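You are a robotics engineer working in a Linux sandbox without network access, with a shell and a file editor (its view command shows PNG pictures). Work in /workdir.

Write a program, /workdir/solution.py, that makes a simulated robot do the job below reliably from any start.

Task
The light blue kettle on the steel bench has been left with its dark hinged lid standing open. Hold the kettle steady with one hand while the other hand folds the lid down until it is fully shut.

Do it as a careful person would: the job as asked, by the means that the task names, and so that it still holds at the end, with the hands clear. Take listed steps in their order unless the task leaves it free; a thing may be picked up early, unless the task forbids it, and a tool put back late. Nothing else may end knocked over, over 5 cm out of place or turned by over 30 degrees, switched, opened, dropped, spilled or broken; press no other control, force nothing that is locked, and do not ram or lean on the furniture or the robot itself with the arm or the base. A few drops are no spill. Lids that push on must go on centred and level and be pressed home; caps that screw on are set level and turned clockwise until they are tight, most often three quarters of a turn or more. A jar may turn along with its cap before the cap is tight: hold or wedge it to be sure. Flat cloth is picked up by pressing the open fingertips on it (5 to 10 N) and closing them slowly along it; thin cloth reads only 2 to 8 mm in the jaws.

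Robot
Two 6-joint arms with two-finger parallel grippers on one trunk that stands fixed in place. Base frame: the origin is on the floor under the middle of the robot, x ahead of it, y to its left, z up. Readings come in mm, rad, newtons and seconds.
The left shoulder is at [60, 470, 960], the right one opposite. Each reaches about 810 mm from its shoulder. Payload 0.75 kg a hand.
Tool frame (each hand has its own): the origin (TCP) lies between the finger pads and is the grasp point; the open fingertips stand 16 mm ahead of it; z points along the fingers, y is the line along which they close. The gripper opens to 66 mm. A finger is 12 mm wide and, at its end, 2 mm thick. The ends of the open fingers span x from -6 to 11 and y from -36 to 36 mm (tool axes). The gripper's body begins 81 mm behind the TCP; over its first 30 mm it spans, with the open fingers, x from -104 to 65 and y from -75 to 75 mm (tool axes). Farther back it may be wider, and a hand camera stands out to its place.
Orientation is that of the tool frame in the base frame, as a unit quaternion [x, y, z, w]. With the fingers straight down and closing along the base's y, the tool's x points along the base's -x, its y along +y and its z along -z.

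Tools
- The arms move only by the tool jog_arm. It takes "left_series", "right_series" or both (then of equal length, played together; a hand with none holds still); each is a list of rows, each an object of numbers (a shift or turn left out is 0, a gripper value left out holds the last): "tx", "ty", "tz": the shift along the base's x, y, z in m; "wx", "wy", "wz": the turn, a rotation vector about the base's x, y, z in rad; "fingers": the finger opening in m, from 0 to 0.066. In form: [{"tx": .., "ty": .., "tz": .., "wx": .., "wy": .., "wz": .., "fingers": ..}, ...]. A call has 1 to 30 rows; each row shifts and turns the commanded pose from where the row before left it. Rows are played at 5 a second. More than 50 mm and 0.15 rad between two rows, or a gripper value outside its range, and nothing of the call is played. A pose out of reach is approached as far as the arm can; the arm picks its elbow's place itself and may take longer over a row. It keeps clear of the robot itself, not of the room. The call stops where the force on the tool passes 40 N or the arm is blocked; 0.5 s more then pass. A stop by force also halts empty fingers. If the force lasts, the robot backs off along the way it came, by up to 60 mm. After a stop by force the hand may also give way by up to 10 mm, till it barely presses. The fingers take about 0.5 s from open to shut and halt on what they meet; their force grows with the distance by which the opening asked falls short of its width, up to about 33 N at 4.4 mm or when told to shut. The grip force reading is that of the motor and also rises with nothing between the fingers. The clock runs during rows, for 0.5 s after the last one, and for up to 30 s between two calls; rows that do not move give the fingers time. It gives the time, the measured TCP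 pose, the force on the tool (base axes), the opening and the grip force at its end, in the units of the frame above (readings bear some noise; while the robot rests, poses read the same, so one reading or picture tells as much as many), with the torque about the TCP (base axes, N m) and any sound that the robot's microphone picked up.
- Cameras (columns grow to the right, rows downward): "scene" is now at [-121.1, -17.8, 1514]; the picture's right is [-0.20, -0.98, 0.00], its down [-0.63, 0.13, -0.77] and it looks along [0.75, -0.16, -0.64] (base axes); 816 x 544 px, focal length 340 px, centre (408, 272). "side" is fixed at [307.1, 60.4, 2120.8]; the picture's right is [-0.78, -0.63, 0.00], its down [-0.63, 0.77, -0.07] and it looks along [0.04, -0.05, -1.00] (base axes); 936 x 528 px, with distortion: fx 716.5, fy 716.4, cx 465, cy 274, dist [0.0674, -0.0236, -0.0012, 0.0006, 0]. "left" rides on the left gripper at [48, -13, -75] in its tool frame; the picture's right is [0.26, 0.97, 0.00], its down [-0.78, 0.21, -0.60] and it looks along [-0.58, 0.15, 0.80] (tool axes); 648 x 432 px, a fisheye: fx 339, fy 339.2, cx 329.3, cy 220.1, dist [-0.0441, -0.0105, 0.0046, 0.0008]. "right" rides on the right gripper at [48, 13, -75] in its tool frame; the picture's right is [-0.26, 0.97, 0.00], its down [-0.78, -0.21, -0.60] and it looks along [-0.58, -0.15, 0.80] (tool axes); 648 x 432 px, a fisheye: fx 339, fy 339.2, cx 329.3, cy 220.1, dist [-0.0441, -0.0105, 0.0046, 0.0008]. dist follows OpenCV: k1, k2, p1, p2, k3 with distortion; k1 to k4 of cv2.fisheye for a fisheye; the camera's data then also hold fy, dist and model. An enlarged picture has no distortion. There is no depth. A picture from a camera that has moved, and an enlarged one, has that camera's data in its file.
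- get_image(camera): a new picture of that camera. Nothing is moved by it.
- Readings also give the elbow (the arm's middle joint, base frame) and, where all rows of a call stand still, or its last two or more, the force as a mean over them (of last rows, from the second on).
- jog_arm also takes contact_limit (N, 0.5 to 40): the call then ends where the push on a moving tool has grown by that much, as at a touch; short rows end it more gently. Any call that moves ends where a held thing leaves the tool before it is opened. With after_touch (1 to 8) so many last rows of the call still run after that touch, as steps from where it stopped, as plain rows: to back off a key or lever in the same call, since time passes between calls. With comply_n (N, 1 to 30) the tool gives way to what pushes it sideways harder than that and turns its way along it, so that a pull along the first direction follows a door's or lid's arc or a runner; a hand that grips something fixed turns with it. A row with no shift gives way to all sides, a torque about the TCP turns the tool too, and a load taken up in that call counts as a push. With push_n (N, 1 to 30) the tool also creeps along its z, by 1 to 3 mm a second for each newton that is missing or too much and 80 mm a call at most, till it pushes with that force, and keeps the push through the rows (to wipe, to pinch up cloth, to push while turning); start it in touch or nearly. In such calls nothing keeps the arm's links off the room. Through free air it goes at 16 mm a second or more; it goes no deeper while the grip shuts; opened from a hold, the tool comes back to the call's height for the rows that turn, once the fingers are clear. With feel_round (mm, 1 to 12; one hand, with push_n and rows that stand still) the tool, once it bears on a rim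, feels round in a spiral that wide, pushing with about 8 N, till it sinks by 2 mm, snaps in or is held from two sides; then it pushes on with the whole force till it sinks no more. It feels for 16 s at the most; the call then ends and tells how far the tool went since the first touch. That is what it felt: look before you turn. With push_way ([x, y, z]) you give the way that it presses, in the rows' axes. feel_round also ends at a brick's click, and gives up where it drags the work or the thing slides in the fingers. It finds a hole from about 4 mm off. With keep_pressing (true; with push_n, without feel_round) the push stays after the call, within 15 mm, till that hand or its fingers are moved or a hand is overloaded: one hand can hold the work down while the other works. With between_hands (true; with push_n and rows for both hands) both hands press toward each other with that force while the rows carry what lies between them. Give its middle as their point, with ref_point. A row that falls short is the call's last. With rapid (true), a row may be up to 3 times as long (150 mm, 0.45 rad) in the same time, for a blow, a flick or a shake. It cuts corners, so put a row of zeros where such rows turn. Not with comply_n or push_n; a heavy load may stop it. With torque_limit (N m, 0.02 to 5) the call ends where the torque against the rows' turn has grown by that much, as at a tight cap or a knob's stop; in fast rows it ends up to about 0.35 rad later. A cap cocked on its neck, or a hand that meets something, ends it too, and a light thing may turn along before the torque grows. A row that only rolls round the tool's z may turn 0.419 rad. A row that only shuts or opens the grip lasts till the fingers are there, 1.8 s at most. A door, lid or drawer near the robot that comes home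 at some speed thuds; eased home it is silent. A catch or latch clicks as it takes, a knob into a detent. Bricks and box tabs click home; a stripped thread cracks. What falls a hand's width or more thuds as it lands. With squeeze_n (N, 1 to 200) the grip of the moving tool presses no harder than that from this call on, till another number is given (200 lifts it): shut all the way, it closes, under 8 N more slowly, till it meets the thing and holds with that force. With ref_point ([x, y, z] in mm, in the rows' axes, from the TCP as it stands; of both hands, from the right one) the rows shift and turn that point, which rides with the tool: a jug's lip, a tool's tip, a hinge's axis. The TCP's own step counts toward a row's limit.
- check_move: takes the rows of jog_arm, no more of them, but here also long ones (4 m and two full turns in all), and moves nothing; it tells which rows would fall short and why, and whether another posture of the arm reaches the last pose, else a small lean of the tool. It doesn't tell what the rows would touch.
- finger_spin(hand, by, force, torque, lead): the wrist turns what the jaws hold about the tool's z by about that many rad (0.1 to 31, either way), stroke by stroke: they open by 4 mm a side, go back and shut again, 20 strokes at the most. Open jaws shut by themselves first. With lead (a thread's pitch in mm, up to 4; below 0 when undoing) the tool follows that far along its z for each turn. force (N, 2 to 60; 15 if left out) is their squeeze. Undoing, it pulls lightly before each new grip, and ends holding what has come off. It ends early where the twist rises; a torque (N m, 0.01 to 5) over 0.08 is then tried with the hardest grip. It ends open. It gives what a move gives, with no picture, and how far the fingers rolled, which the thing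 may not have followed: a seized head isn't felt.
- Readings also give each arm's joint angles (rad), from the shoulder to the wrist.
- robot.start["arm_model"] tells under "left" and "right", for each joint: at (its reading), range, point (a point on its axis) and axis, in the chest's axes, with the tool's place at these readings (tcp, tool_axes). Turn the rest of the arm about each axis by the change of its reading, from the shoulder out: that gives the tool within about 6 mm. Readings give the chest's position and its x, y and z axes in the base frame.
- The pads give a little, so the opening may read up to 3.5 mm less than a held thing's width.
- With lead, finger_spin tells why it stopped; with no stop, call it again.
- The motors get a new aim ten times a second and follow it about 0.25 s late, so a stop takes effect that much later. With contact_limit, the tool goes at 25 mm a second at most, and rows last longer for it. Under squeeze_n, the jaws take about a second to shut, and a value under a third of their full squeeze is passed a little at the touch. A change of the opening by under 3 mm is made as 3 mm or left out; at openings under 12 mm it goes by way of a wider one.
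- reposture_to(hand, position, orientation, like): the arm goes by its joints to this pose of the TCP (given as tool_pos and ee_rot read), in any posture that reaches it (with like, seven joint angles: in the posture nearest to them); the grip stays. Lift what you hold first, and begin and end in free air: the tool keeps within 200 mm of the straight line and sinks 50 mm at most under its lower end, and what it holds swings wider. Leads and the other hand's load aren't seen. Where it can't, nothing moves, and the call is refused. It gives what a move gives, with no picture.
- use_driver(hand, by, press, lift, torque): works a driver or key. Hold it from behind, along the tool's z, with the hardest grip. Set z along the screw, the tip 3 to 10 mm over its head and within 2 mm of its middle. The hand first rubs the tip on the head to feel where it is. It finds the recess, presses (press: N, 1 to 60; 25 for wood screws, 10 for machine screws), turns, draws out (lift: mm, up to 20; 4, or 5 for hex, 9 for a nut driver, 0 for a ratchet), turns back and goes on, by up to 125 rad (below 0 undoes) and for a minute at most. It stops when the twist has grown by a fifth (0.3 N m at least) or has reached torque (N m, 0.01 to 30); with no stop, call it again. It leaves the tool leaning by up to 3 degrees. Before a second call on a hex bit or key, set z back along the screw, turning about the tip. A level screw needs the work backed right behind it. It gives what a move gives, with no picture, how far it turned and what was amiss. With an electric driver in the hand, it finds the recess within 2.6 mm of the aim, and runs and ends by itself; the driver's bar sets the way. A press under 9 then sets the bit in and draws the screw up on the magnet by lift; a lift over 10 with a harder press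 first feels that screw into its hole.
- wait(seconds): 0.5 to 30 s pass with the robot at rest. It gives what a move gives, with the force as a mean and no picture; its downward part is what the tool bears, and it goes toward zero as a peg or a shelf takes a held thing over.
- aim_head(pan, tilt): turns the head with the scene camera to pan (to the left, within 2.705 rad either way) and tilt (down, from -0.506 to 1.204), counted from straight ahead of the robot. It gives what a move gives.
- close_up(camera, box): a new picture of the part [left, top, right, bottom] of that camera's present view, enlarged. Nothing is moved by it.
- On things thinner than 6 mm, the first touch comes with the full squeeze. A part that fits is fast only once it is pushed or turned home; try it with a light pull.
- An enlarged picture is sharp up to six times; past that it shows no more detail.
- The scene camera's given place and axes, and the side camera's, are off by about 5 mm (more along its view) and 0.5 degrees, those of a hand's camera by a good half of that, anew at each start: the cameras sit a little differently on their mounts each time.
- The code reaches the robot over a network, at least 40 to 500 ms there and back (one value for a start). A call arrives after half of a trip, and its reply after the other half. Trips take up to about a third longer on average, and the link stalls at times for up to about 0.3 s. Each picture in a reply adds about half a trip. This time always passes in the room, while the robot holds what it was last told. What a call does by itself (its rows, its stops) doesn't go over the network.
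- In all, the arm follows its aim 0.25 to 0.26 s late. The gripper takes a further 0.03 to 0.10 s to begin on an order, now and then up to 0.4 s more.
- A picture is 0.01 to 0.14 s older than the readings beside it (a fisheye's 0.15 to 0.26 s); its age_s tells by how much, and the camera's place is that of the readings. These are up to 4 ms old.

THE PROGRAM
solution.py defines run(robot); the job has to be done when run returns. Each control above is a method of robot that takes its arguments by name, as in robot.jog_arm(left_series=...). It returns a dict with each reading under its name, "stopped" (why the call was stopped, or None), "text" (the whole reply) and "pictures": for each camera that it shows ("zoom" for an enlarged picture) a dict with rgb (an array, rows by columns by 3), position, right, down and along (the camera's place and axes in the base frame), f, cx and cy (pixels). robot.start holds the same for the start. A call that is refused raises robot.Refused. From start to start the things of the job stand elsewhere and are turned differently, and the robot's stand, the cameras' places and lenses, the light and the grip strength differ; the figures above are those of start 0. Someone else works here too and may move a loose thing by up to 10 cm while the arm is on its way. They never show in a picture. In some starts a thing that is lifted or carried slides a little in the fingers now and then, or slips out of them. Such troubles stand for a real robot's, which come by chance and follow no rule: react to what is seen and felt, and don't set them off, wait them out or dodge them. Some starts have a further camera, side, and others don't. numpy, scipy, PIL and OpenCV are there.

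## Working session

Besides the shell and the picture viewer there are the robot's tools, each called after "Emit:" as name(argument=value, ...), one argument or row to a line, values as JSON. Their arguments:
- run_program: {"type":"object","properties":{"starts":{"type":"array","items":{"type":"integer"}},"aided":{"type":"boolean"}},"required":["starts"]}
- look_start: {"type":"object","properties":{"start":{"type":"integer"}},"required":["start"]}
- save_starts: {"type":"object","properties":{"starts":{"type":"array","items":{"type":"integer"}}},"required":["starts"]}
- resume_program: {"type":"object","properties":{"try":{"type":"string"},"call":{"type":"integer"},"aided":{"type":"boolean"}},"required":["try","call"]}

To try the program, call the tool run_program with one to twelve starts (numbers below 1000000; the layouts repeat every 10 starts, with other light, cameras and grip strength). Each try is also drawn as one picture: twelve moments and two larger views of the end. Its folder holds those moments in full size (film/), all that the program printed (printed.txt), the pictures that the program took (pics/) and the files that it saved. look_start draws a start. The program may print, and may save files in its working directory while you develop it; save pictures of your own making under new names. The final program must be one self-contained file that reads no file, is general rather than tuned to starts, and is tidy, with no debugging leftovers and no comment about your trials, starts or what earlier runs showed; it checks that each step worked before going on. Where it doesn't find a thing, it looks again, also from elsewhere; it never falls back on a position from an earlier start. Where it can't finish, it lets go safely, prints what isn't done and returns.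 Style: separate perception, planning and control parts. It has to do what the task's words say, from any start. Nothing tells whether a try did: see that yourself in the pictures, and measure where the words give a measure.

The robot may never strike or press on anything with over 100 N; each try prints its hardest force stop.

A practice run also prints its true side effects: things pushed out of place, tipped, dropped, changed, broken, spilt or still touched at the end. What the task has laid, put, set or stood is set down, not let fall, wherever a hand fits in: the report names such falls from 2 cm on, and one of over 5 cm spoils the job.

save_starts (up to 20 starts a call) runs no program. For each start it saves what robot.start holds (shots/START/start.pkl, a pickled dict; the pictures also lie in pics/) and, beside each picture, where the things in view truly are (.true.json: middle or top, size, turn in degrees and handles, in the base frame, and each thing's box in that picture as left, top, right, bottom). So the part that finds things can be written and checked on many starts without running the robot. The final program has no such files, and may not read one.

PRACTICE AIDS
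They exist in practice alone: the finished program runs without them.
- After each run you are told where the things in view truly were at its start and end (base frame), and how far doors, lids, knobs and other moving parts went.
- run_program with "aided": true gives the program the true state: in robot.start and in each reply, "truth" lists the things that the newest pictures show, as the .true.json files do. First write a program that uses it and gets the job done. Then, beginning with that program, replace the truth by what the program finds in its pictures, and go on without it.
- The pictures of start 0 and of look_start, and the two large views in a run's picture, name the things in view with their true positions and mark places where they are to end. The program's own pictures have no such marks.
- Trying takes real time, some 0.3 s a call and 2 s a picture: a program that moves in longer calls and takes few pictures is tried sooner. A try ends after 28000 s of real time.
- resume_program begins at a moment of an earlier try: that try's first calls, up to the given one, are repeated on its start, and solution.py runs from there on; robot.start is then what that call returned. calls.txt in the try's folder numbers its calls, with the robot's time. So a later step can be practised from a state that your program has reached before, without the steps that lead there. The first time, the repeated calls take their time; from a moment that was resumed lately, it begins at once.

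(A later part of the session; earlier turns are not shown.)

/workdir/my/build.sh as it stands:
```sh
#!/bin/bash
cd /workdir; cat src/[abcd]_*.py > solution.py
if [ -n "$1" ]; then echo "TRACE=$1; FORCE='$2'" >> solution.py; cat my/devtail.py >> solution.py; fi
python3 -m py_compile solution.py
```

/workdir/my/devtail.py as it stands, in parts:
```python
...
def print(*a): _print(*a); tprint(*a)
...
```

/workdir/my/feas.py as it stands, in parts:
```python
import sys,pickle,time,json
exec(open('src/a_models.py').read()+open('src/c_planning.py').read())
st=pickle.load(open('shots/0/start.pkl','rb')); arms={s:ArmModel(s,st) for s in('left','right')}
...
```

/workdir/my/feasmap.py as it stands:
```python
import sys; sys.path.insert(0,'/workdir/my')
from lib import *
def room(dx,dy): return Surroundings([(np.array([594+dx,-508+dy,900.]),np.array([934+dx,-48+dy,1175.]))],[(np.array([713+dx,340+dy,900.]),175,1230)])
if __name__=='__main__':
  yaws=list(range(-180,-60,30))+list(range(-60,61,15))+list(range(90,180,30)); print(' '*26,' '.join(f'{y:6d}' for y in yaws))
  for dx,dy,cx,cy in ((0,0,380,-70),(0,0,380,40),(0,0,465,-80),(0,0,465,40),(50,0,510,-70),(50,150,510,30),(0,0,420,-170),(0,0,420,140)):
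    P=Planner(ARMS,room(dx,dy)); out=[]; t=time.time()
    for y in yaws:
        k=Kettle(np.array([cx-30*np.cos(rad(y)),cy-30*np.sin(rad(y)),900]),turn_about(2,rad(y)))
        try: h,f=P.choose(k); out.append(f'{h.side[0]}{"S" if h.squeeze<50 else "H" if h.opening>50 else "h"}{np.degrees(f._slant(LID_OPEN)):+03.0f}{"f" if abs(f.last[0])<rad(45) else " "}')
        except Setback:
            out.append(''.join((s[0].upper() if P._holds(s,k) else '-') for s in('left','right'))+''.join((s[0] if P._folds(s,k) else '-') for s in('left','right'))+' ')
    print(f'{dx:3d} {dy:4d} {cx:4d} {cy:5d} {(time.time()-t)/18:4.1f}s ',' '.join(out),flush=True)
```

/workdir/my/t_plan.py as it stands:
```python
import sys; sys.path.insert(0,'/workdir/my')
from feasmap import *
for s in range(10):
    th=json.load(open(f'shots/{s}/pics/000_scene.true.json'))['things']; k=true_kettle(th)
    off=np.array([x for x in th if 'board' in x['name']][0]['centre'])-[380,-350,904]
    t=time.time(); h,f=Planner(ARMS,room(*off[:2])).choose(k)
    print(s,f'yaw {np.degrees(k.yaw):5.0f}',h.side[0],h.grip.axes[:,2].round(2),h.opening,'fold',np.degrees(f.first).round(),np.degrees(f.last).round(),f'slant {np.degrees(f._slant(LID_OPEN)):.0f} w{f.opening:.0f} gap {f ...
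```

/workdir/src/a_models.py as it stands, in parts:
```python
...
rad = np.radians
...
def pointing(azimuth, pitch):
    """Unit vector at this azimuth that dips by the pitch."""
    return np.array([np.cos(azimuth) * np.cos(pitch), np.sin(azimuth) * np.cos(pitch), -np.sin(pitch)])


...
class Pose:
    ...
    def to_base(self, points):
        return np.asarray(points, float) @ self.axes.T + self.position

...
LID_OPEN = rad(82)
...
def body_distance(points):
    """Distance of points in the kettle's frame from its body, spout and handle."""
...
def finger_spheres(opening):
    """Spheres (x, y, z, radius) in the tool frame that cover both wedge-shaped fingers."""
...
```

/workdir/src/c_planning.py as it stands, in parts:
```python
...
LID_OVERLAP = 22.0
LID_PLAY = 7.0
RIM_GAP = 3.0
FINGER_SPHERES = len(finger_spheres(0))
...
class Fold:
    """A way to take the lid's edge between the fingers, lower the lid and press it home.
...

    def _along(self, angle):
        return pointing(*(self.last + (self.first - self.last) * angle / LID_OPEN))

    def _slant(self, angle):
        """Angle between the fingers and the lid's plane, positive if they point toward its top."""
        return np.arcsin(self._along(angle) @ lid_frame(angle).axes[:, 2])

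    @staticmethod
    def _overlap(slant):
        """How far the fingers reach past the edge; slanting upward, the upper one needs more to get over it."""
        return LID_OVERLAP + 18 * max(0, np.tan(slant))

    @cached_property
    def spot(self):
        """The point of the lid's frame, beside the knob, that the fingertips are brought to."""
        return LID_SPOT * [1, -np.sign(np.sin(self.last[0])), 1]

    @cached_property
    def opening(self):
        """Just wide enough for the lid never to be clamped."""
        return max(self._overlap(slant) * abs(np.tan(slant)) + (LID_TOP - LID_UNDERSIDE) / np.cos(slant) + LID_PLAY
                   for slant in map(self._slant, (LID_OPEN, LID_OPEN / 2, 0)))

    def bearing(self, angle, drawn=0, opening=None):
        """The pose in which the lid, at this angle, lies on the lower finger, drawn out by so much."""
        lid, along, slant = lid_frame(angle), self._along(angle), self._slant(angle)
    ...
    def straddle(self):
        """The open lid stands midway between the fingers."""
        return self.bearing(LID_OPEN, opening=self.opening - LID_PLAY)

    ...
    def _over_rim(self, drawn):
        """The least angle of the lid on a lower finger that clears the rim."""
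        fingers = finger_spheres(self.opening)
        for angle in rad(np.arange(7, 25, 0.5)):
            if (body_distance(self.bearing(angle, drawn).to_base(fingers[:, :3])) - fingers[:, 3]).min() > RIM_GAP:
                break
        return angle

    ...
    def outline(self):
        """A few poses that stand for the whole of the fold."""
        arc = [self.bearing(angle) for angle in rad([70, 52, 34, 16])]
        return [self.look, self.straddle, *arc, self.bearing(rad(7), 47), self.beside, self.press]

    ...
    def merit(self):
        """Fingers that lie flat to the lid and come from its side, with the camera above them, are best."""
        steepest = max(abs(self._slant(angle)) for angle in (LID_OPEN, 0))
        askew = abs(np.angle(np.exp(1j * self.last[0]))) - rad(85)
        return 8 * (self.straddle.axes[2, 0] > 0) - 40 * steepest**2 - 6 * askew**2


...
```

```bash
cd /workdir; for s in 3 4 7; do echo == $s; grep -E "kettle \[|handfit" runs/011_start$s/trace.txt | cut -c1-140; grep -v scene runs/011_start$s/trace.txt | awk '/handfit/{n++} n>=6' | grep rows | head -14 | cut -c1-80; done; my/build.sh 2 behind
```

```text
== 3
  kettle [405.   8. 904.] -130 lid 82 | r along[-0.85  0.31 -0.42] at[121.   1. 129.] o58 | fold [42. 30.] [62. 15.] up False w49 s35 | mw [
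  handfit #15 [ -0.5 -10.2   0.5] [-0.  -0.3 -0.4] a=0.86
  handfit #18 [-0.5 -9.4 -0.4] [-0.1 -0.2 -0.2] a=0.87
  handfit #20 [ 0.7 -8.6 -2.4] [-0.  -0.5  0.2] a=0.76
  handfit #38 [ 7.3 -3.4 -4.3] [ 0.9  4.4 -1.5] a=0.76
  handfit #41 [ 5.6 -2.8 -6.4] [ 0.2  4.7 -1.2] a=0.74
  handfit #44 [ 2.5 -2.9 -6. ] [ 0.6  3.7 -0.2] a=0.77
  #46 t47.0 l rows2 p[ 355  -15 1164] w66.0 F[ 15 -15   8] lid 81.8 k[389.0, -25
  #48 t48.5 l rows4 p[ 351   -9 1175] w66.0 F[ 15 -15   8] lid 81.8 k[389.0, -25
  #50 t49.5 l rows1 p[ 349   -8 1175] w66.0 F[ 2 -2 -7] lid 81.8 k[389.0, -25.0,
  #52 t51.4 l rows3 p[ 349   -9 1177] w48.6 F[ 6 -8 -1] lid 81.8 k[389.0, -25.0,
  #54 t54.9 l rows14 p[ 380   43 1152] w48.6 F[ 14 -12   4] lid 24.2 k[389.0, -2
  #56 t55.8 l rows1 p[ 381   45 1154] w48.6 F[  9 -10   4] lid 24.5 k[389.0, -25
  #58 t56.7 l rows1 p[ 381   45 1152] w48.6 F[ 3 -5  2] lid 23.5 k[389.0, -25.0,
  #60 t57.6 l rows1 p[ 381   46 1151] w48.6 F[-1  4 -1] lid 22.8 k[389.0, -25.0,
  #62 t62.9 l rows23 p[ 374   86 1127] w48.6 F[ 12 -12   2] lid -0.0 k[389.0, -2
  #64 t64.2 l rows3 p[ 374   89 1133] w48.6 F[ 12 -10   3] lid -0.0 k[389.0, -25
  #66 t65.5 l rows3 p[ 369  100 1162] w48.6 F[-6  5 -9] lid -0.0 k[389.0, -25.0,
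  #68 t66.3 l rows1 p[ 369   98 1163] w48.6 F[-10  10  -9] lid -0.0 k[389.0, -25
  #70 t67.3 l rows1 p[ 369   96 1161] w48.6 F[-5  5 -2] lid -0.0 k[389.0, -25.0,
  #73 t69.6 l rows2 p[ 369   96 1160] w0.0 F[-5  5 -3] lid -0.0 k[389.0, -25.0, 
== 4
  kettle [432. -66. 906.] -135 lid 82 | r along[-0.85  0.31 -0.42] at[121.   1. 129.] o58 | fold [50. 15.] [50. 15.] up False w50 s35 | mw [
  handfit #15 [2.2 9.1 0.7] [ 1.8 -0.7  0.2] a=0.85
  handfit #18 [ 1.2 11.  -0.5] [ 1.9 -0.4  0.3] a=0.88
  handfit #20 [ 1.3 11.6 -2.3] [ 1.4 -0.6  0.5] a=0.81
  handfit #38 [ 3.4 -4.  -9.4] [1.1 3.  0.4] a=0.78
  handfit #41 [ 0.8 -4.6 -9.6] [0.9 2.4 0.6] a=0.60
  handfit #44 [-3.3 -3.7 -8.9] [-0.3  0.5  1.6] a=0.00
  #47 t71.0 l rows2 p[ 376  -85 1164] w65.9 F[ 10 -14   5] lid 81.8 k[414.0, -84
  #49 t72.3 l rows3 p[ 376  -82 1166] w65.9 F[ 13 -18   4] lid 81.8 k[414.0, -84
  #51 t73.6 l rows3 p[ 374  -79 1172] w65.9 F[ 10 -15   1] lid 81.8 k[414.0, -84
  #53 t75.7 l rows3 p[ 373  -79 1174] w50.9 F[ 11 -15   3] lid 81.8 k[414.0, -84
  #55 t79.2 l rows14 p[ 411  -26 1145] w50.9 F[ 16 -15   3] lid 22.5 k[414.0, -8
  #57 t84.3 l rows22 p[ 414   21 1140] w50.9 F[ 14 -12   1] lid -0.0 k[414.0, -8
  #59 t85.7 l rows3 p[ 412   31 1172] w50.9 F[-10   9  -6] lid -0.0 k[414.0, -84
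  #61 t86.8 l rows2 p[ 414   28 1162] w50.9 F[-8  8 -2] lid -0.0 k[414.0, -84.0,
  #63 t87.7 l rows1 p[ 415   25 1156] w50.9 F[-12  12  -8] lid -0.0 k[414.0, -84
  #66 t89.9 l rows2 p[ 415   25 1156] w0.0 F[-8  8 -4] lid -0.0 k[414.0, -84.0, 
  #68 t91.6 l rows5 p[ 420  -21 1129] w0.0 F[-14  15  -7] lid -0.0 k[414.0, -84.
  #70 t93.5 l rows6 p[ 424  -25 1109] w0.0 F[12 -8 12] lid -0.0 k[414.0, -84.0, 
  #72 t95.6 l rows7 p[ 418   20 1139] w0.0 F[ 16 -14   6] lid -0.0 k[414.0, -84.
  #74 t96.7 l rows2 p[ 416   23 1146] w0.0 F[ 5 -5 -4] lid -0.0 k[414.0, -84.0, 
== 7
  kettle [479. -70. 894.] 34 lid 82 | l along[-0.16 -0.89 -0.42] at[123.  -3. 129.] o58 | fold [50. 15.] [50. 15.] up True w50 s35 | mw [[63
  handfit #15 [ 3.5 -3.5  1.4] [-1.5  4.4  1.6] a=0.84
  handfit #17 [ 3.6 -3.9  1.2] [-1.3  4.5  1.5] a=0.83
  handfit #19 [ 2.7 -3.1  0.2] [-2.2  3.8  1.5] a=0.76
  handfit #37 [ 5.2 -7.3 13.1] [ 0.7  1.5 -2.3] a=0.68
  handfit #40 [ 4.4 -8.  13.7] [ 0.8  1.6 -2.4] a=0.49
  handfit #44 [ 4.5 -4.5  6.3] [ 0.8  1.6 -1.8] a=0.27
  #47 t68.1 r rows2 p[ 551  -80 1171] w66.0 F[17  7  7] lid 81.8 k[507.0, -54.0,
  #49 t69.4 r rows3 p[ 552  -81 1172] w66.0 F[24 11  6] lid 81.8 k[507.0, -54.0,
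  #51 t70.8 r rows3 p[ 549  -84 1175] w66.0 F[ 4  2 -6] lid 81.8 k[507.0, -54.0,
  #53 t72.1 r rows2 p[ 547  -85 1183] w66.0 F[18  7  2] lid 81.8 k[507.0, -54.0,
  #55 t74.4 r rows3 p[ 547  -85 1184] w51.5 F[13  5  0] lid 81.8 k[507.0, -54.0,
  #57 t78.1 r rows14 p[ 501 -123 1162] w51.5 F[20  8  3] lid 28.8 k[507.0, -54.0
  #59 t79.0 r rows1 p[ 502 -125 1159] w51.5 F[20  6  3] lid 26.4 k[507.0, -54.0,
  #61 t84.3 r rows23 p[ 489 -171 1150] w51.5 F[18  6  2] lid -0.0 k[507.0, -54.0
  #63 t85.7 r rows3 p[ 480 -178 1182] w51.5 F[-16  -4  -9] lid -0.0 k[507.0, -54
  #65 t86.8 r rows2 p[ 483 -177 1175] w51.5 F[ 0 -2  6] lid -0.0 k[507.0, -54.0,
  #67 t87.8 r rows1 p[ 487 -176 1169] w51.5 F[-2 -2  4] lid -0.0 k[507.0, -54.0,
  #70 t90.4 r rows2 p[ 487 -176 1168] w0.0 F[-5 -2  1] lid -0.0 k[507.0, -54.0, 
  #72 t92.2 r rows5 p[ 490 -130 1141] w0.0 F[-8 -4  0] lid -0.0 k[507.0, -54.0, 
  #74 t94.1 r rows6 p[ 493 -128 1122] w0.0 F[2 0 6] lid -0.0 k[507.0, -54.0, 998
```

Emit:
run_program(
  starts=[2,6,9],
  aided=true,
)

```text
start 2: the program ran to its end; ended at 139 s after 93 calls; force stops 0; side effects: none; picture: runs/012_start2/film.png
truly, at the start (base frame, mm): kettle middle [466.0, -15.0, 998.0], turned -180.0 degrees; kettle lid middle [444.0, -16.0, 1156.0], turned to 82.0 degrees (shut 0.0, open 82.0); soup jug middle [350.0, 569.0, 963.0], turned -150.0 degrees; baking potato middle [381.0, -356.0, 928.0], turned -70.0 degrees; blue soup bowl middle [318.0, 300.0, 931.0], turned -90.0 degrees; small vegetable board middle [380.0, -350.0, 904.0], turned -90.0 degrees; microwave power dial middle [590.0, -453.0, 1094.0], turned to 180.0 degrees (shut 0.0, open 180.0); microwave timer dial middle [590.0, -453.0, 997.0], turned to 0.0 degrees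 (shut 0.0, open 300.0); soup kettle heat dial middle [538.0, 340.0, 952.0], turned to 210.0 degrees (shut 210.0, open 0.0); induction hob back right knob middle [305.0, 775.0, 965.0], turned to 0.0 degrees (shut 0.0, open 170.0); microwave door middle [618.0, -224.0, 1041.0], turned to 0.0 degrees (shut 0.0, open 100.0); soup kettle lid middle [713.0, 340.0, 1225.0], turned -90.0 degrees
truly, at the end (base frame, mm): kettle middle [472.0, -12.0, 998.0], turned 179.0 degrees; kettle lid middle [500.0, -13.0, 1099.0], turned to -0.0 degrees (shut 0.0, open 82.0); soup jug middle [350.0, 569.0, 963.0], turned -150.0 degrees; baking potato middle [381.0, -356.0, 928.0], turned -70.0 degrees; blue soup bowl middle [318.0, 300.0, 931.0], turned -90.0 degrees; microwave power dial middle [590.0, -453.0, 1094.0], turned to 180.0 degrees (shut 0.0, open 180.0); small vegetable board middle [380.0, -350.0, 904.0], turned -90.0 degrees; microwave timer dial middle [590.0, -453.0, 997.0], turned to 0.0 degrees (shut 0.0, open 300.0); soup kettle heat dial middle [538.0, 340.0, 952.0], turned to 210.0 degrees (shut 210.0, open 0.0); induction hob back right knob middle [305.0, 775.0, 965.0], turned to 0.0 degrees (shut 0.0, open 170.0); soup kettle lid middle [713.0, 340.0, 1225.0], turned -90.0 degrees; microwave door middle [618.0, -224.0, 1041.0], turned to 0.0 degrees (shut 0.0, open 100.0)
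truly, parts that move: kettle lid turns from 0 (shut) to 82 (open) degrees: 82 at the start, -0 to 82 on the way, -0 at the end; microwave power dial turns from 0 (shut) to 180 (open) degrees: 180 at the start, 180 to 180 on the way, 180 at the end; microwave timer dial turns from 0 (shut) to 300 (open) degrees: 0 at the start, 0 to 0 on the way, 0 at the end; soup kettle heat dial turns from 210 (shut) to 0 (open) degrees: 210 at the start, 210 to 210 on the way, 210 at the end; induction hob back right knob turns from 0 (shut) to 170 (open) degrees: 0 at the start, 0 to 0 on the way, 0 at the end; microwave door turns from 0 (shut) to 100 (open) degrees: 0 at the start, 0 to 0 on the way, 0 at the end; kettle switch turns from 0 (shut) to 14 (open) degrees: 0 at the start, 0 to 0 on the way, 0 at the end; microwave turntable turns from 0 (shut) to 90 (open) degrees: 0 at the start, 0 to 0 on the way, 0 at the end
  #58 jog_arm ['heard: click'] None
Done: the lid is shut and the hands are clear.

start 6: the program ran to its end; ended at 120 s after 85 calls; force stops 0; side effects: none; picture: runs/012_start6/film.png
truly, at the start (base frame, mm): kettle middle [506.0, 8.0, 998.0], turned 148.0 degrees; kettle lid middle [487.0, 19.0, 1156.0], turned to 82.0 degrees (shut 0.0, open 82.0); blue soup bowl middle [430.0, 337.0, 931.0], turned -90.0 degrees; soup jug middle [400.0, 719.0, 963.0], turned -150.0 degrees; soup kettle heat dial middle [588.0, 490.0, 952.0], turned to 210.0 degrees (shut 210.0, open 0.0); baking potato middle [431.0, -206.0, 928.0], turned -70.0 degrees; microwave power dial middle [640.0, -304.0, 1094.0], turned to 180.0 degrees (shut 0.0, open 180.0); small vegetable board middle [430.0, -200.0, 904.0], turned -90.0 degrees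; microwave timer dial middle [640.0, -304.0, 997.0], turned to 0.0 degrees (shut 0.0, open 300.0)
truly, at the end (base frame, mm): kettle middle [510.0, 9.0, 998.0], turned 148.0 degrees; kettle lid middle [534.0, -7.0, 1099.0], turned to -0.0 degrees (shut 0.0, open 82.0); blue soup bowl middle [430.0, 337.0, 931.0], turned -90.0 degrees; soup jug middle [400.0, 719.0, 963.0], turned -150.0 degrees; soup kettle heat dial middle [588.0, 490.0, 952.0], turned to 210.0 degrees (shut 210.0, open 0.0); microwave power dial middle [640.0, -304.0, 1094.0], turned to 180.0 degrees (shut 0.0, open 180.0); baking potato middle [431.0, -206.0, 928.0], turned -70.0 degrees; small vegetable board middle [430.0, -200.0, 904.0], turned -90.0 degrees; microwave timer dial middle [640.0, -304.0, 997.0], turned to 0.0 degrees (shut 0.0, open 300.0)
truly, parts that move: kettle lid turns from 0 (shut) to 82 (open) degrees: 82 at the start, -0 to 82 on the way, -0 at the end; soup kettle heat dial turns from 210 (shut) to 0 (open) degrees: 210 at the start, 210 to 210 on the way, 210 at the end; microwave power dial turns from 0 (shut) to 180 (open) degrees: 180 at the start, 180 to 180 on the way, 180 at the end; microwave timer dial turns from 0 (shut) to 300 (open) degrees: 0 at the start, 0 to 0 on the way, 0 at the end; kettle switch turns from 0 (shut) to 14 (open) degrees: 0 at the start, 0 to 0 on the way, 0 at the end; microwave door turns from 0 (shut) to 100 (open) degrees: 0 at the start, 0 to 0 on the way, 0 at the end; microwave turntable turns from 0 (shut) to 90 (open) degrees: 0 at the start, 0 to 0 on the way, 0 at the end
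  #53 jog_arm ['heard: click'] None
Done: the lid is shut and the hands are clear.

start 9: the program ran to its end; ended at 143 s after 95 calls; force stops 0; side effects: none; picture: runs/012_start9/film.png
truly, at the start (base frame, mm): kettle middle [375.0, 2.0, 998.0], turned 169.0 degrees; kettle lid middle [354.0, 6.0, 1156.0], turned to 82.0 degrees (shut 0.0, open 82.0); soup jug middle [350.0, 619.0, 963.0], turned -150.0 degrees; blue soup bowl middle [380.0, 317.0, 931.0], turned -90.0 degrees; baking potato middle [381.0, -306.0, 928.0], turned -70.0 degrees; microwave power dial middle [590.0, -403.0, 1094.0], turned to 180.0 degrees (shut 0.0, open 180.0); small vegetable board middle [380.0, -300.0, 904.0], turned -90.0 degrees; soup kettle heat dial middle [538.0, 390.0, 952.0], turned to 210.0 degrees (shut 210.0, open 0.0); microwave timer dial middle [590.0, -403.0, 997.0], turned to 0.0 degrees (shut 0.0, open 300.0); induction hob back right knob middle [305.0, 825.0, 965.0], turned to 0.0 degrees (shut 0.0, open 170.0); soup kettle lid middle [713.0, 390.0, 1225.0], turned -90.0 degrees; kettle switch middle [371.0, 102.0, 922.0], turned to 0.0 degrees (shut 0.0, open 14.0); soup kettle middle [713.0, 390.0, 1050.0], turned -90.0 degrees; microwave door middle [618.0, -174.0, 1041.0], turned to 0.0 degrees (shut 0.0, open 100.0)
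truly, at the end (base frame, mm): kettle middle [378.0, 6.0, 998.0], turned 173.0 degrees; kettle lid middle [406.0, 2.0, 1099.0], turned to -0.0 degrees (shut 0.0, open 82.0); soup jug middle [350.0, 619.0, 963.0], turned -150.0 degrees; baking potato middle [381.0, -306.0, 928.0], turned -70.0 degrees; microwave power dial middle [590.0, -403.0, 1094.0], turned to 180.0 degrees (shut 0.0, open 180.0); blue soup bowl middle [380.0, 317.0, 931.0], turned -90.0 degrees; small vegetable board middle [380.0, -300.0, 904.0], turned -90.0 degrees; microwave timer dial middle [590.0, -403.0, 997.0], turned to 0.0 degrees (shut 0.0, open 300.0); soup kettle heat dial middle [538.0, 390.0, 952.0], turned to 210.0 degrees (shut 210.0, open 0.0); induction hob back right knob middle [305.0, 825.0, 965.0], turned to 0.0 degrees (shut 0.0, open 170.0); soup kettle lid middle [713.0, 390.0, 1225.0], turned -90.0 degrees; microwave door middle [618.0, -174.0, 1041.0], turned to 0.0 degrees (shut 0.0, open 100.0)
truly, parts that move: kettle lid turns from 0 (shut) to 82 (open) degrees: 82 at the start, -0 to 82 on the way, -0 at the end; microwave power dial turns from 0 (shut) to 180 (open) degrees: 180 at the start, 180 to 180 on the way, 180 at the end; soup kettle heat dial turns from 210 (shut) to 0 (open) degrees: 210 at the start, 210 to 210 on the way, 210 at the end; microwave timer dial turns from 0 (shut) to 300 (open) degrees: 0 at the start, 0 to 0 on the way, 0 at the end; induction hob back right knob turns from 0 (shut) to 170 (open) degrees: 0 at the start, 0 to 0 on the way, 0 at the end; kettle switch turns from 0 (shut) to 14 (open) degrees: 0 at the start, 0 to 0 on the way, 0 at the end; microwave door turns from 0 (shut) to 100 (open) degrees: 0 at the start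, 0 to 0 on the way, 0 at the end; microwave turntable turns from 0 (shut) to 90 (open) degrees: 0 at the start, 0 to 0 on the way, 0 at the end
  #57 jog_arm ['heard: click'] None
Done: the lid is shut and the hands are clear.
```

```bash
cd /workdir; for s in 2 6 9; do echo == $s; grep -E "kettle \[|handfit" runs/012_start$s/trace.txt | cut -c1-140; grep -v scene runs/012_start$s/trace.txt | grep rows | awk '{k=$NF} {if(k!=p)print; p=k}' | cut -c1-110; done; grep -v scene runs/012_start2/trace.txt | awk '/handfit/{n++} n>=5' | head -32 | cut -c1-110
```

```text
== 2
  kettle [480. -17. 899.] -180 lid 82 | l along[-0.91  0.   -0.42] at[121.   0. 144.] o58 | fold [-122.   45.] [-122.   15.] up False w48 s-
  handfit #15 [22.2  5.7  9.7] [ 2.4 -2.8  0.8] a=0.88
  handfit #17 [22.5  4.6 11.5] [ 2.8 -2.1  0.8] a=0.90
  handfit #19 [22.5  4.4 10.7] [ 2.9 -2.   0.8] a=0.85
  handfit #37 [19.   9.8 -2.1] [ 0.1 -0.7  1.2] a=0.67
  handfit #40 [19.5 10.3 -2. ] [-0.2 -0.5  1.1] a=0.48
  handfit #44 [18.5  8.8 -1.9] [-0.1 -0.7  0.8] a=0.41
  #4 t14.6 l rows23 p[ 291  209 1134] w66.0 F[-1  1  3] lid 82.0 k[466.0, -15.0, 998.0],-180.0
  #21 t34.2 l rows11 p[ 382  -13 1054] w21.1 F[-2  5  2] lid 81.8 k[465.0, -15.0, 998.0],180.0
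  #53 t83.4 r rows2 p[ 495  -41 1128] w45.8 F[ 9 13  3] lid 21.9 k[474.0, -11.0, 999.0],179.0
  #55 t84.8 r rows2 p[ 496  -42 1128] w46.1 F[ 4 14 -4] lid 22.1 k[474.0, -11.0, 1000.0],179.0
  #59 t91.8 r rows23 p[ 506 -111 1160] w48.0 F[15 11  2] lid -0.0 k[473.0, -12.0, 998.0],179.0
== 6
  kettle [539.  -3. 904.] 148 lid 82 | l along[-0.69  0.58 -0.42] at[121.   2. 129.] o58 | fold [-114.    0.] [-134.   15.] up True w35 s-24
  handfit #15 [ 2.5 -6.9  2. ] [-1.9  0.9  1. ] a=0.79
  handfit #18 [ 3.6 -6.3  2.1] [-1.8  0.9  0.8] a=0.78
  handfit #20 [ 4.8 -7.5  2.1] [-1.8  1.2  0.8] a=0.76
  handfit #40 [  4.  -14.9  -8.4] [ 0.3  2.  -2.3] a=0.79
  handfit #43 [  2.6 -16.   -8.8] [ 0.4  1.6 -2.3] a=0.79
  handfit #46 [  2.4 -17.2  -8.8] [ 0.6  1.5 -2.3] a=0.86
  #4 t13.1 l rows13 p[ 369  293 1113] w65.9 F[1 1 7] lid 82.0 k[506.0, 8.0, 998.0],148.0
== 9
  kettle [415.  -0. 901.] 169 lid 82 | r along[-0.89 -0.16 -0.42] at[121.  -0. 144.] o58 | fold [114.  45.] [94. 15.] up False w38 s-23 | mw
  handfit #15 [-12.9   1.5   3.4] [-2.4 -1.8  1.7] a=0.87
  handfit #19 [-13.3   1.6   2.9] [-2.5 -1.7  1.8] a=0.91
  handfit #24 [-13.4   2.    1.7] [-2.8 -1.8  2. ] a=0.85
  handfit #39 [-10.9  -6.2   1.3] [-0.6 -0.9 -2.6] a=0.60
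  handfit #44 [-9.7 -5.9  1. ] [-0.7 -0.6 -2.5] a=0.51
  handfit #47 [-8.9 -5.5  1.7] [-1.  -0.6 -2.2] a=0.48
  #4 t14.5 r rows24 p[ 254 -196 1137] w66.0 F[0 1 6] lid 82.0 k[375.0, 2.0, 998.0],169.0
  #56 t96.6 l rows23 p[ 430   71 1130] w37.7 F[ 14 -16   8] lid 1.2 k[378.0, 7.0, 999.0],174.0
  #58 t98.0 l rows3 p[ 440   87 1124] w39.1 F[12 -8  2] lid -0.0 k[378.0, 6.0, 998.0],173.0
  handfit #40 [19.5 10.3 -2. ] [-0.2 -0.5  1.1] a=0.48
  #43 t61.0 r rows4 p[ 441  -48 1184] w66.0 F[-12 -13  -9] lid 81.8 k[466.0, -15.0, 998.0],180.0
  handfit #44 [18.5  8.8 -1.9] [-0.1 -0.7  0.8] a=0.41
  #47 t75.0 r rows2 p[ 449  -44 1184] w66.0 F[4 2 8] lid 75.8 k[466.0, -15.0, 998.0],180.0
  #49 t77.3 r rows3 p[ 449  -43 1179] w48.0 F[-10  -7  -8] lid 74.3 k[466.0, -15.0, 998.0],180.0
  #51 t81.9 r rows18 p[ 495  -42 1126] w46.3 F[10 11  7] lid 19.0 k[471.0, -11.0, 998.0],180.0
  #53 t83.4 r rows2 p[ 495  -41 1128] w45.8 F[ 9 13  3] lid 21.9 k[474.0, -11.0, 999.0],179.0
  #55 t84.8 r rows2 p[ 496  -42 1128] w46.1 F[ 4 14 -4] lid 22.1 k[474.0, -11.0, 1000.0],179.0
  #57 t86.3 r rows2 p[ 498  -45 1129] w47.5 F[-11   5 -15] lid 22.3 k[475.0, -11.0, 1000.0],179.0
  #58 jog_arm ['heard: click'] None
  #59 t91.8 r rows23 p[ 506 -111 1160] w48.0 F[15 11  2] lid -0.0 k[473.0, -12.0, 998.0],179.0
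  #61 t94.7 r rows9 p[ 487  -99 1148] w48.0 F[5 3 0] lid -0.0 k[473.0, -12.0, 998.0],179.0
  #63 t96.4 r rows4 p[ 483  -94 1147] w48.0 F[2 0 6] lid -0.0 k[473.0, -12.0, 998.0],179.0
  #65 t98.2 r rows4 p[ 483  -92 1137] w48.0 F[ 2 -1  6] lid -0.0 k[473.0, -12.0, 998.0],179.0
  #67 t99.8 r rows3 p[ 484  -94 1152] w48.0 F[-14  -9  -8] lid -0.0 k[473.0, -12.0, 998.0],179.0
  lid_angle #68 0
  #70 t102.4 r rows2 p[ 484  -94 1152] w0.0 F[-5 -5 -2] lid -0.0 k[473.0, -12.0, 998.0],179.0
  #72 t104.4 r rows5 p[ 508  -56 1128] w0.0 F[-12 -10  -4] lid -0.0 k[473.0, -12.0, 998.0],179.0
  #74 t106.4 r rows5 p[ 510  -51 1118] w0.0 F[ 7  5 12] lid -0.0 k[473.0, -12.0, 998.0],179.0
  #76 t108.8 r rows7 p[ 491  -89 1133] w0.0 F[16 12  4] lid -0.0 k[473.0, -12.0, 998.0],179.0
  #78 t110.1 r rows2 p[ 485  -94 1151] w0.0 F[16 10  6] lid -0.0 k[473.0, -12.0, 998.0],179.0
  #80 t112.1 r rows5 p[ 465 -126 1185] w0.0 F[14 11  6] lid -0.0 k[472.0, -12.0, 998.0],179.0
  #82 t117.2 r rows20 p[ 294 -474 1176] w0.0 F[ -8   1 -13] lid -0.0 k[472.0, -12.0, 998.0],179.0
  #84 t119.2 l rows5 p[ 384  -12 1052] w58.3 F[-3  9  0] lid -0.0 k[472.0, -12.0, 998.0],179.0
  #85 t122.0 l rows9 p[ 296  -17 1074] w58.3 F[ 2  0 -7] lid -0.0 k[472.0, -12.0, 998.0],179.0
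  #86 t123.1 l rows2 p[ 295  -15 1090] w58.3 F[ 1 -2 -7] lid -0.0 k[472.0, -12.0, 998.0],179.0
  #88 t130.2 l rows30 p[ 316  467 1179] w58.3 F[10 -1  7] lid -0.0 k[472.0, -12.0, 998.0],179.0
  #89 t131.1 l rows1 p[ 305  476 1180] w58.3 F[11 -1  7] lid -0.0 k[472.0, -12.0, 998.0],179.0
  lid_angle #93 0
Done: the lid is shut and the hands are clear.
```

```bash
cd /workdir; ls runs/012_start2/pics | sed -n '1,200p' | tr '\n' ' '; export OMP_NUM_THREADS=1; python3 - <<'EOF'
import sys; sys.path.insert(0,'/workdir/my')
from lib import *
f=Fold('right',rad([-122,45]),rad([-122,15]),1)
for fl in(1,-1):
    f=Fold('right',rad([-122,45]),rad([-122,15]),fl); print(fl,f.straddle.axes[2,0]>0,[float(np.degrees(f._over_rim(d)).round(1)) for d in (0,4,10,16,22,32,47)],[round(float(np.degrees(f._slant(rad(a))))) for a in (82,60,41,30,20,0)])
EOF
```

```text
000_left.json 000_left.png 000_right.json 000_right.png 000_scene.json 000_scene.png 000_side.json 000_side.png 002_scene.json 002_scene.png 003_zoom.json 003_zoom.png 006_zoom.json 006_zoom.png 008_zoom.json 008_zoom.png 010_zoom.json 010_zoom.png 013_zoom.json 013_zoom.png 015_zoom.json 015_zoom.png 017_left.json 017_left.png 020_left.json 020_left.png 022_left.json 022_left.png 025_zoom.json 025_zoom.png 027_zoom.json 027_zoom.png 028_zoom.json 028_zoom.png 030_zoom.json 030_zoom.png 031_zoom.json 031_zoom.png 034_zoom.json 034_zoom.png 035_zoom.json 035_zoom.png 037_zoom.json 037_zoom.png 038_zoom.json 038_zoom.png 040_zoom.json 040_zoom.png 041_zoom.json 041_zoom.png 042_right.json 042_right.png 045_zoom.json 045_zoom.png 046_right.json 046_right.png 047_zoom.json 047_zoom.png 050_zoom.json 050_zoom.png 051_right.json 051_right.png 052_zoom.json 052_zoom.png 055_zoom.json 055_zoom.png 057_zoom.json 057_zoom.png 060_zoom.json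 060_zoom.png 062_zoom.json 062_zoom.png 064_zoom.json 064_zoom.png 066_zoom.json 066_zoom.png 069_zoom.json 069_zoom.png 071_zoom.json 071_zoom.png 073_zoom.json 073_zoom.png 076_zoom.json 076_zoom.png 078_zoom.json 078_zoom.png 079_zoom.json 079_zoom.png 081_zoom.json 081_zoom.png 084_zoom.json 084_zoom.png 086_zoom.json 086_zoom.png 088_zoom.json 088_zoom.png 091_zoom.json 091_zoom.png 093_zoom.json 093_zoom.png 096_zoom.json 096_zoom.png 098_zoom.json 098_zoom.png 101_zoom.json 101_zoom.png 106_scene.json 106_scene.png 107_zoom.json 107_zoom.png 108_zoom.json 108_zoom.png 1 False [17.0, 15.5, 13.5, 11.5, 9.5, 7.0, 7.0] [-28, -42, -43, -38, -32, -15]
-1 True [17.0, 15.5, 13.5, 11.5, 9.5, 7.0, 7.0] [-28, -42, -43, -38, -32, -15]
```

```bash
cd /workdir; python3 - <<'EOF'
import cv2,numpy as np
ims=[cv2.imread(f'runs/012_start2/pics/{n:03d}_zoom.png') for n in (57,60,64,69)]
ims=[cv2.resize(i[100:420,180:660],None,fx=1.5,fy=1.5) for i in ims]
cv2.imwrite('my/z.png',np.vstack([np.hstack(ims[:2]),np.hstack(ims[2:])]))
EOF
```

```text
(no output)
```

View /workdir/my/z.png

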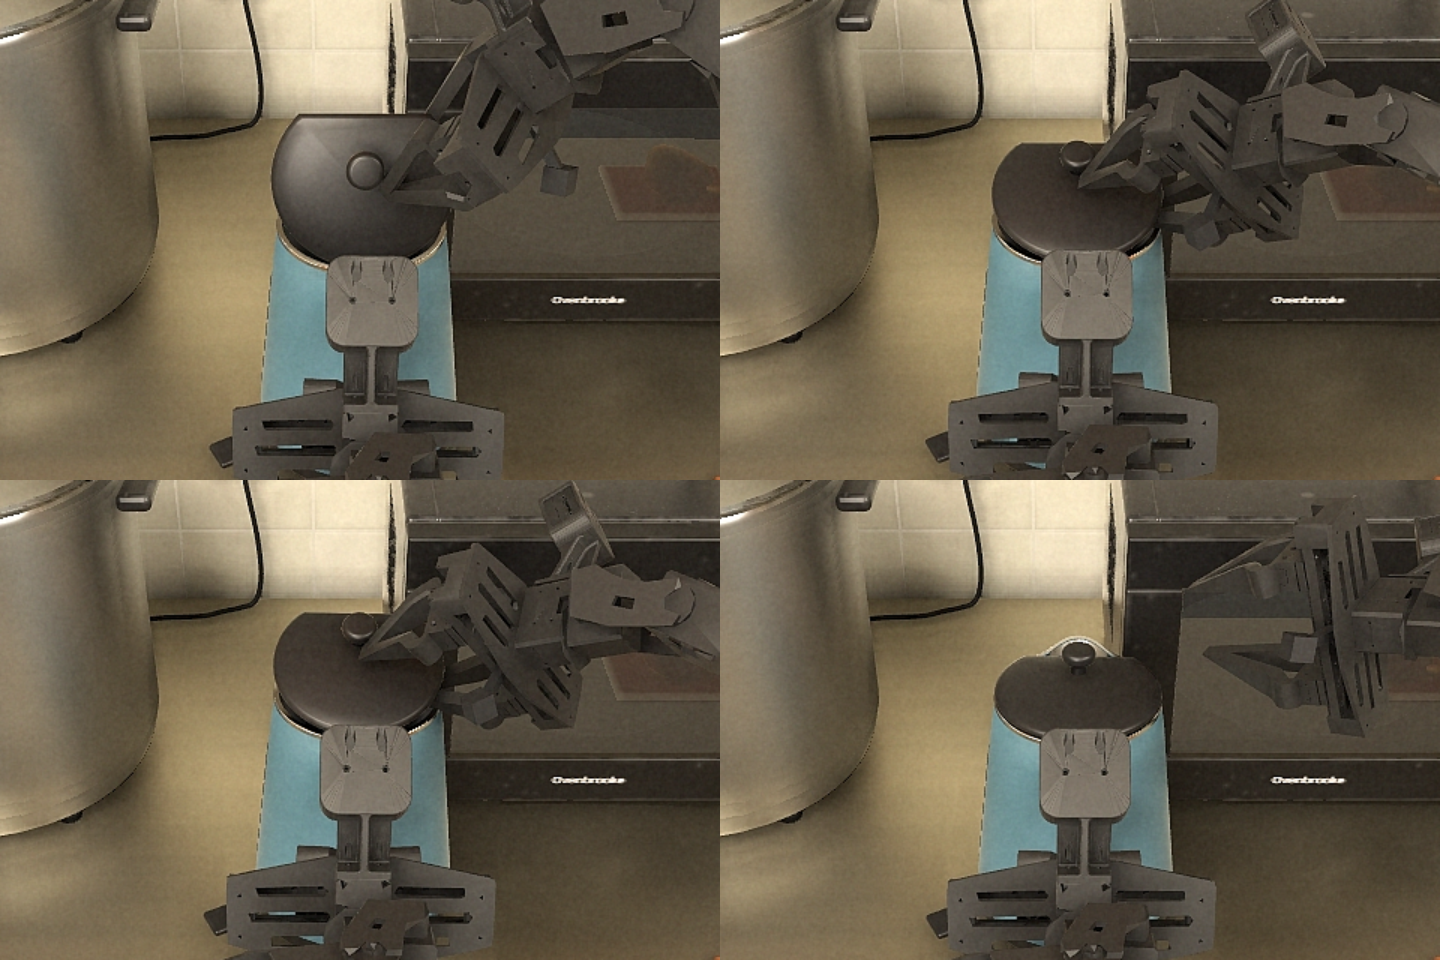

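```bash
cd /workdir; python3 - <<'EOF'
p='src/c_planning.py'; s=open(p).read()
s=s.replace('''        return pointing(*(self.last + (self.first - self.last) * angle / LID_OPEN))
''','''        """The pitch changes early, so that the fingers lie flat well before they come near the rim."""
        return pointing(*(self.last + (self.first - self.last) * (angle / LID_OPEN)**np.array([1, 2])))
''')
s=s.replace('''    @staticmethod
    def _overlap(slant):''','''    @cached_property
    def _slants(self):
        return [self._slant(angle) for angle in np.linspace(0, LID_OPEN, 4)]

    @staticmethod
    def _overlap(slant):''')
s=s.replace("for slant in map(self._slant, (LID_OPEN, LID_OPEN / 2, 0)))","for slant in self._slants)")
s=s.replace('''        steepest = max(abs(self._slant(angle)) for angle in (LID_OPEN, 0))
''','')
s=s.replace("- 40 * steepest**2 - 6 * askew**2","- 40 * np.square(self._slants).max() - 12 * askew**2")
s=s.replace("RIM_GAP = 3.0","RIM_GAP = 7.0").replace("np.arange(7, 25, 0.5)","np.arange(8, 30, 0.5)").replace("self.bearing(rad(7), 47)","self.bearing(rad(8), 47)").replace("rad([70, 52, 34, 16])","rad([70, 53, 36, 20])")
open(p,'w').write(s)
EOF
export OMP_NUM_THREADS=1; python3 my/t_plan.py; python3 my/feasmap.py
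```

```text
0 yaw    91 l [-0.89 -0.16 -0.42] 58 fold [-82.   0.] [-82.   5.] slant 8 w26 gap 24 rim [17.0, 16.0, 14.0, 12.0, 10.0, 8.0, 8.0] 1.4s
1 yaw  -124 r [-0.85 -0.31 -0.42] 58 fold [90.  0.] [90.  5.] slant 0 w24 gap 25 rim [18.0, 17.0, 15.0, 13.0, 11.0, 8.0, 8.0] 2.6s
2 yaw  -180 l [-0.91  0.   -0.42] 58 fold [-98.   0.] [-118.    5.] slant -8 w28 gap 21 rim [21.0, 19.5, 17.5, 15.5, 13.5, 8.0, 8.0] 1.7s
3 yaw  -130 r [-0.85  0.31 -0.42] 58 fold [98.  0.] [98.  5.] slant -8 w25 gap 20 rim [18.5, 18.0, 15.5, 13.5, 11.5, 8.0, 8.0] 1.6s
4 yaw  -135 r [-0.85  0.31 -0.42] 58 fold [98.  0.] [98.  5.] slant -8 w25 gap 20 rim [18.5, 18.0, 15.5, 13.5, 11.5, 8.0, 8.0] 1.9s
5 yaw  -137 r [-0.89  0.16 -0.42] 58 fold [90.  0.] [110.   5.] slant 0 w26 gap 23 rim [20.0, 19.0, 16.5, 14.5, 12.5, 8.0, 8.0] 1.6s
6 yaw   148 l [-0.89 -0.16 -0.42] 58 fold [-82.  30.] [-82.   5.] slant 3 w24 gap 25 rim [17.0, 15.5, 14.0, 12.0, 10.0, 8.0, 8.0] 1.4s
7 yaw    34 l [-0.16 -0.89 -0.42] 58 fold [50. 15.] [50. 15.] slant 35 w50 gap 10 rim [14.0, 13.0, 11.5, 10.0, 8.0, 8.0, 8.0] 1.1s
8 yaw   164 l [-0.91  0.   -0.42] 58 fold [-82.  15.] [-102.    5.] slant 6 w25 gap 24 rim [18.5, 17.5, 15.5, 13.5, 11.5, 8.0, 8.0] 1.6s
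9 yaw   169 l [-0.91  0.   -0.42] 58 fold [-82.  30.] [-82.   5.] slant 3 w24 gap 25 rim [17.0, 15.5, 14.0, 12.0, 10.0, 8.0, 8.0] 1.8s
                             -180   -150   -120    -90    -60    -45    -30    -15      0     15     30     45     60     90    120    150
  0    0  380   -70  1.4s  lH+03  rH-24  rH+00  rH+16  lS-02  rH+32  rH+16  rH+08  rH+00  lH+00  lH+06  lH+21  lH+16  lH+00  lH+00  lH+03 
  0    0  380    40  1.4s  lH+03  rH+05  rH+00  rH+00  rH+16  rH+29  rH+16  rH+06  rH+00  lH+00  lH+16  lH+24  lH+32  lH+08  lH+00  lH+05 
  0    0  465   -80  1.2s  rH-02  rH+13  rH+00  rH+16  lS+06  lS-08  rH+32  rh+16  rS+16  lh+13  lH+28  lH+24  lH+16  lH+00  lH-08  lH+06 
  0    0  465    40  1.2s  lH-08  rH+10  rH-08  rH+00  rH+24  rH+32  rH+35f rH+16  lS+00  lH+16  lH+28  rS-08  rS+10  lH+08  lH+00  lH+03 
 50    0  510   -70  1.1s  lH-08  rH+06  rH-08  rH+24  lS+16  lS-08  lS-08  rH+24  rS+08  lh+16  lH+28  lH+32  lH+16  lH+00  lH-08  lH+06 
 50  150  510    30  1.1s  rH+06  rH+06  rH-08  rH+00  rH+24  lS-24  rH+32  rH+16  rS+00  lH+24  rS-08  rS-24  rS+06  lH+08  lH-08  lH+06 
  0    0  420  -170  1.1s  lH-08  rH-16  rH+08  lS-02  lS+11  lS-16  lS-08  rH+24  rH+08  lH+06  lH+13  lH+13  lH+10  lH+00  lH-08  lH+03 
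  0    0  420   140  1.1s  rH-16  rH-02  rH-08  rH+00  rH+13  rH+16  rH+21  rH+10  lS+00  lH+16  lH+32  rS-16  rS+10  lH+32  lH+00  lH-24 
```

```bash
cd /workdir; python3 - <<'EOF'
p='src/c_planning.py'; s=open(p).read()
s=s.replace("RIM_GAP = 7.0\n","")
s=s.replace('''        """The least angle of the lid on a lower finger that clears the rim."""
        fingers = finger_spheres(self.opening)
        for angle in rad(np.arange(8, 30, 0.5)):
            if (body_distance(self.bearing(angle, drawn).to_base(fingers[:, :3])) - fingers[:, 3]).min() > RIM_GAP:
''','''        """The least angle of the lid on a lower finger that clears the rim, by more the deeper it is in."""
        fingers, gap = finger_spheres(self.opening), np.interp(drawn, [0, LID_OVERLAP], [7, 3])
        for angle in rad(np.arange(7, 30, 0.5)):
            if (body_distance(self.bearing(angle, drawn).to_base(fingers[:, :3])) - fingers[:, 3]).min() > gap:
''').replace("self.bearing(rad(8), 47)","self.bearing(rad(7), 47)")
open(p,'w').write(s)
EOF
my/build.sh 1
```

```text
(no output)
```

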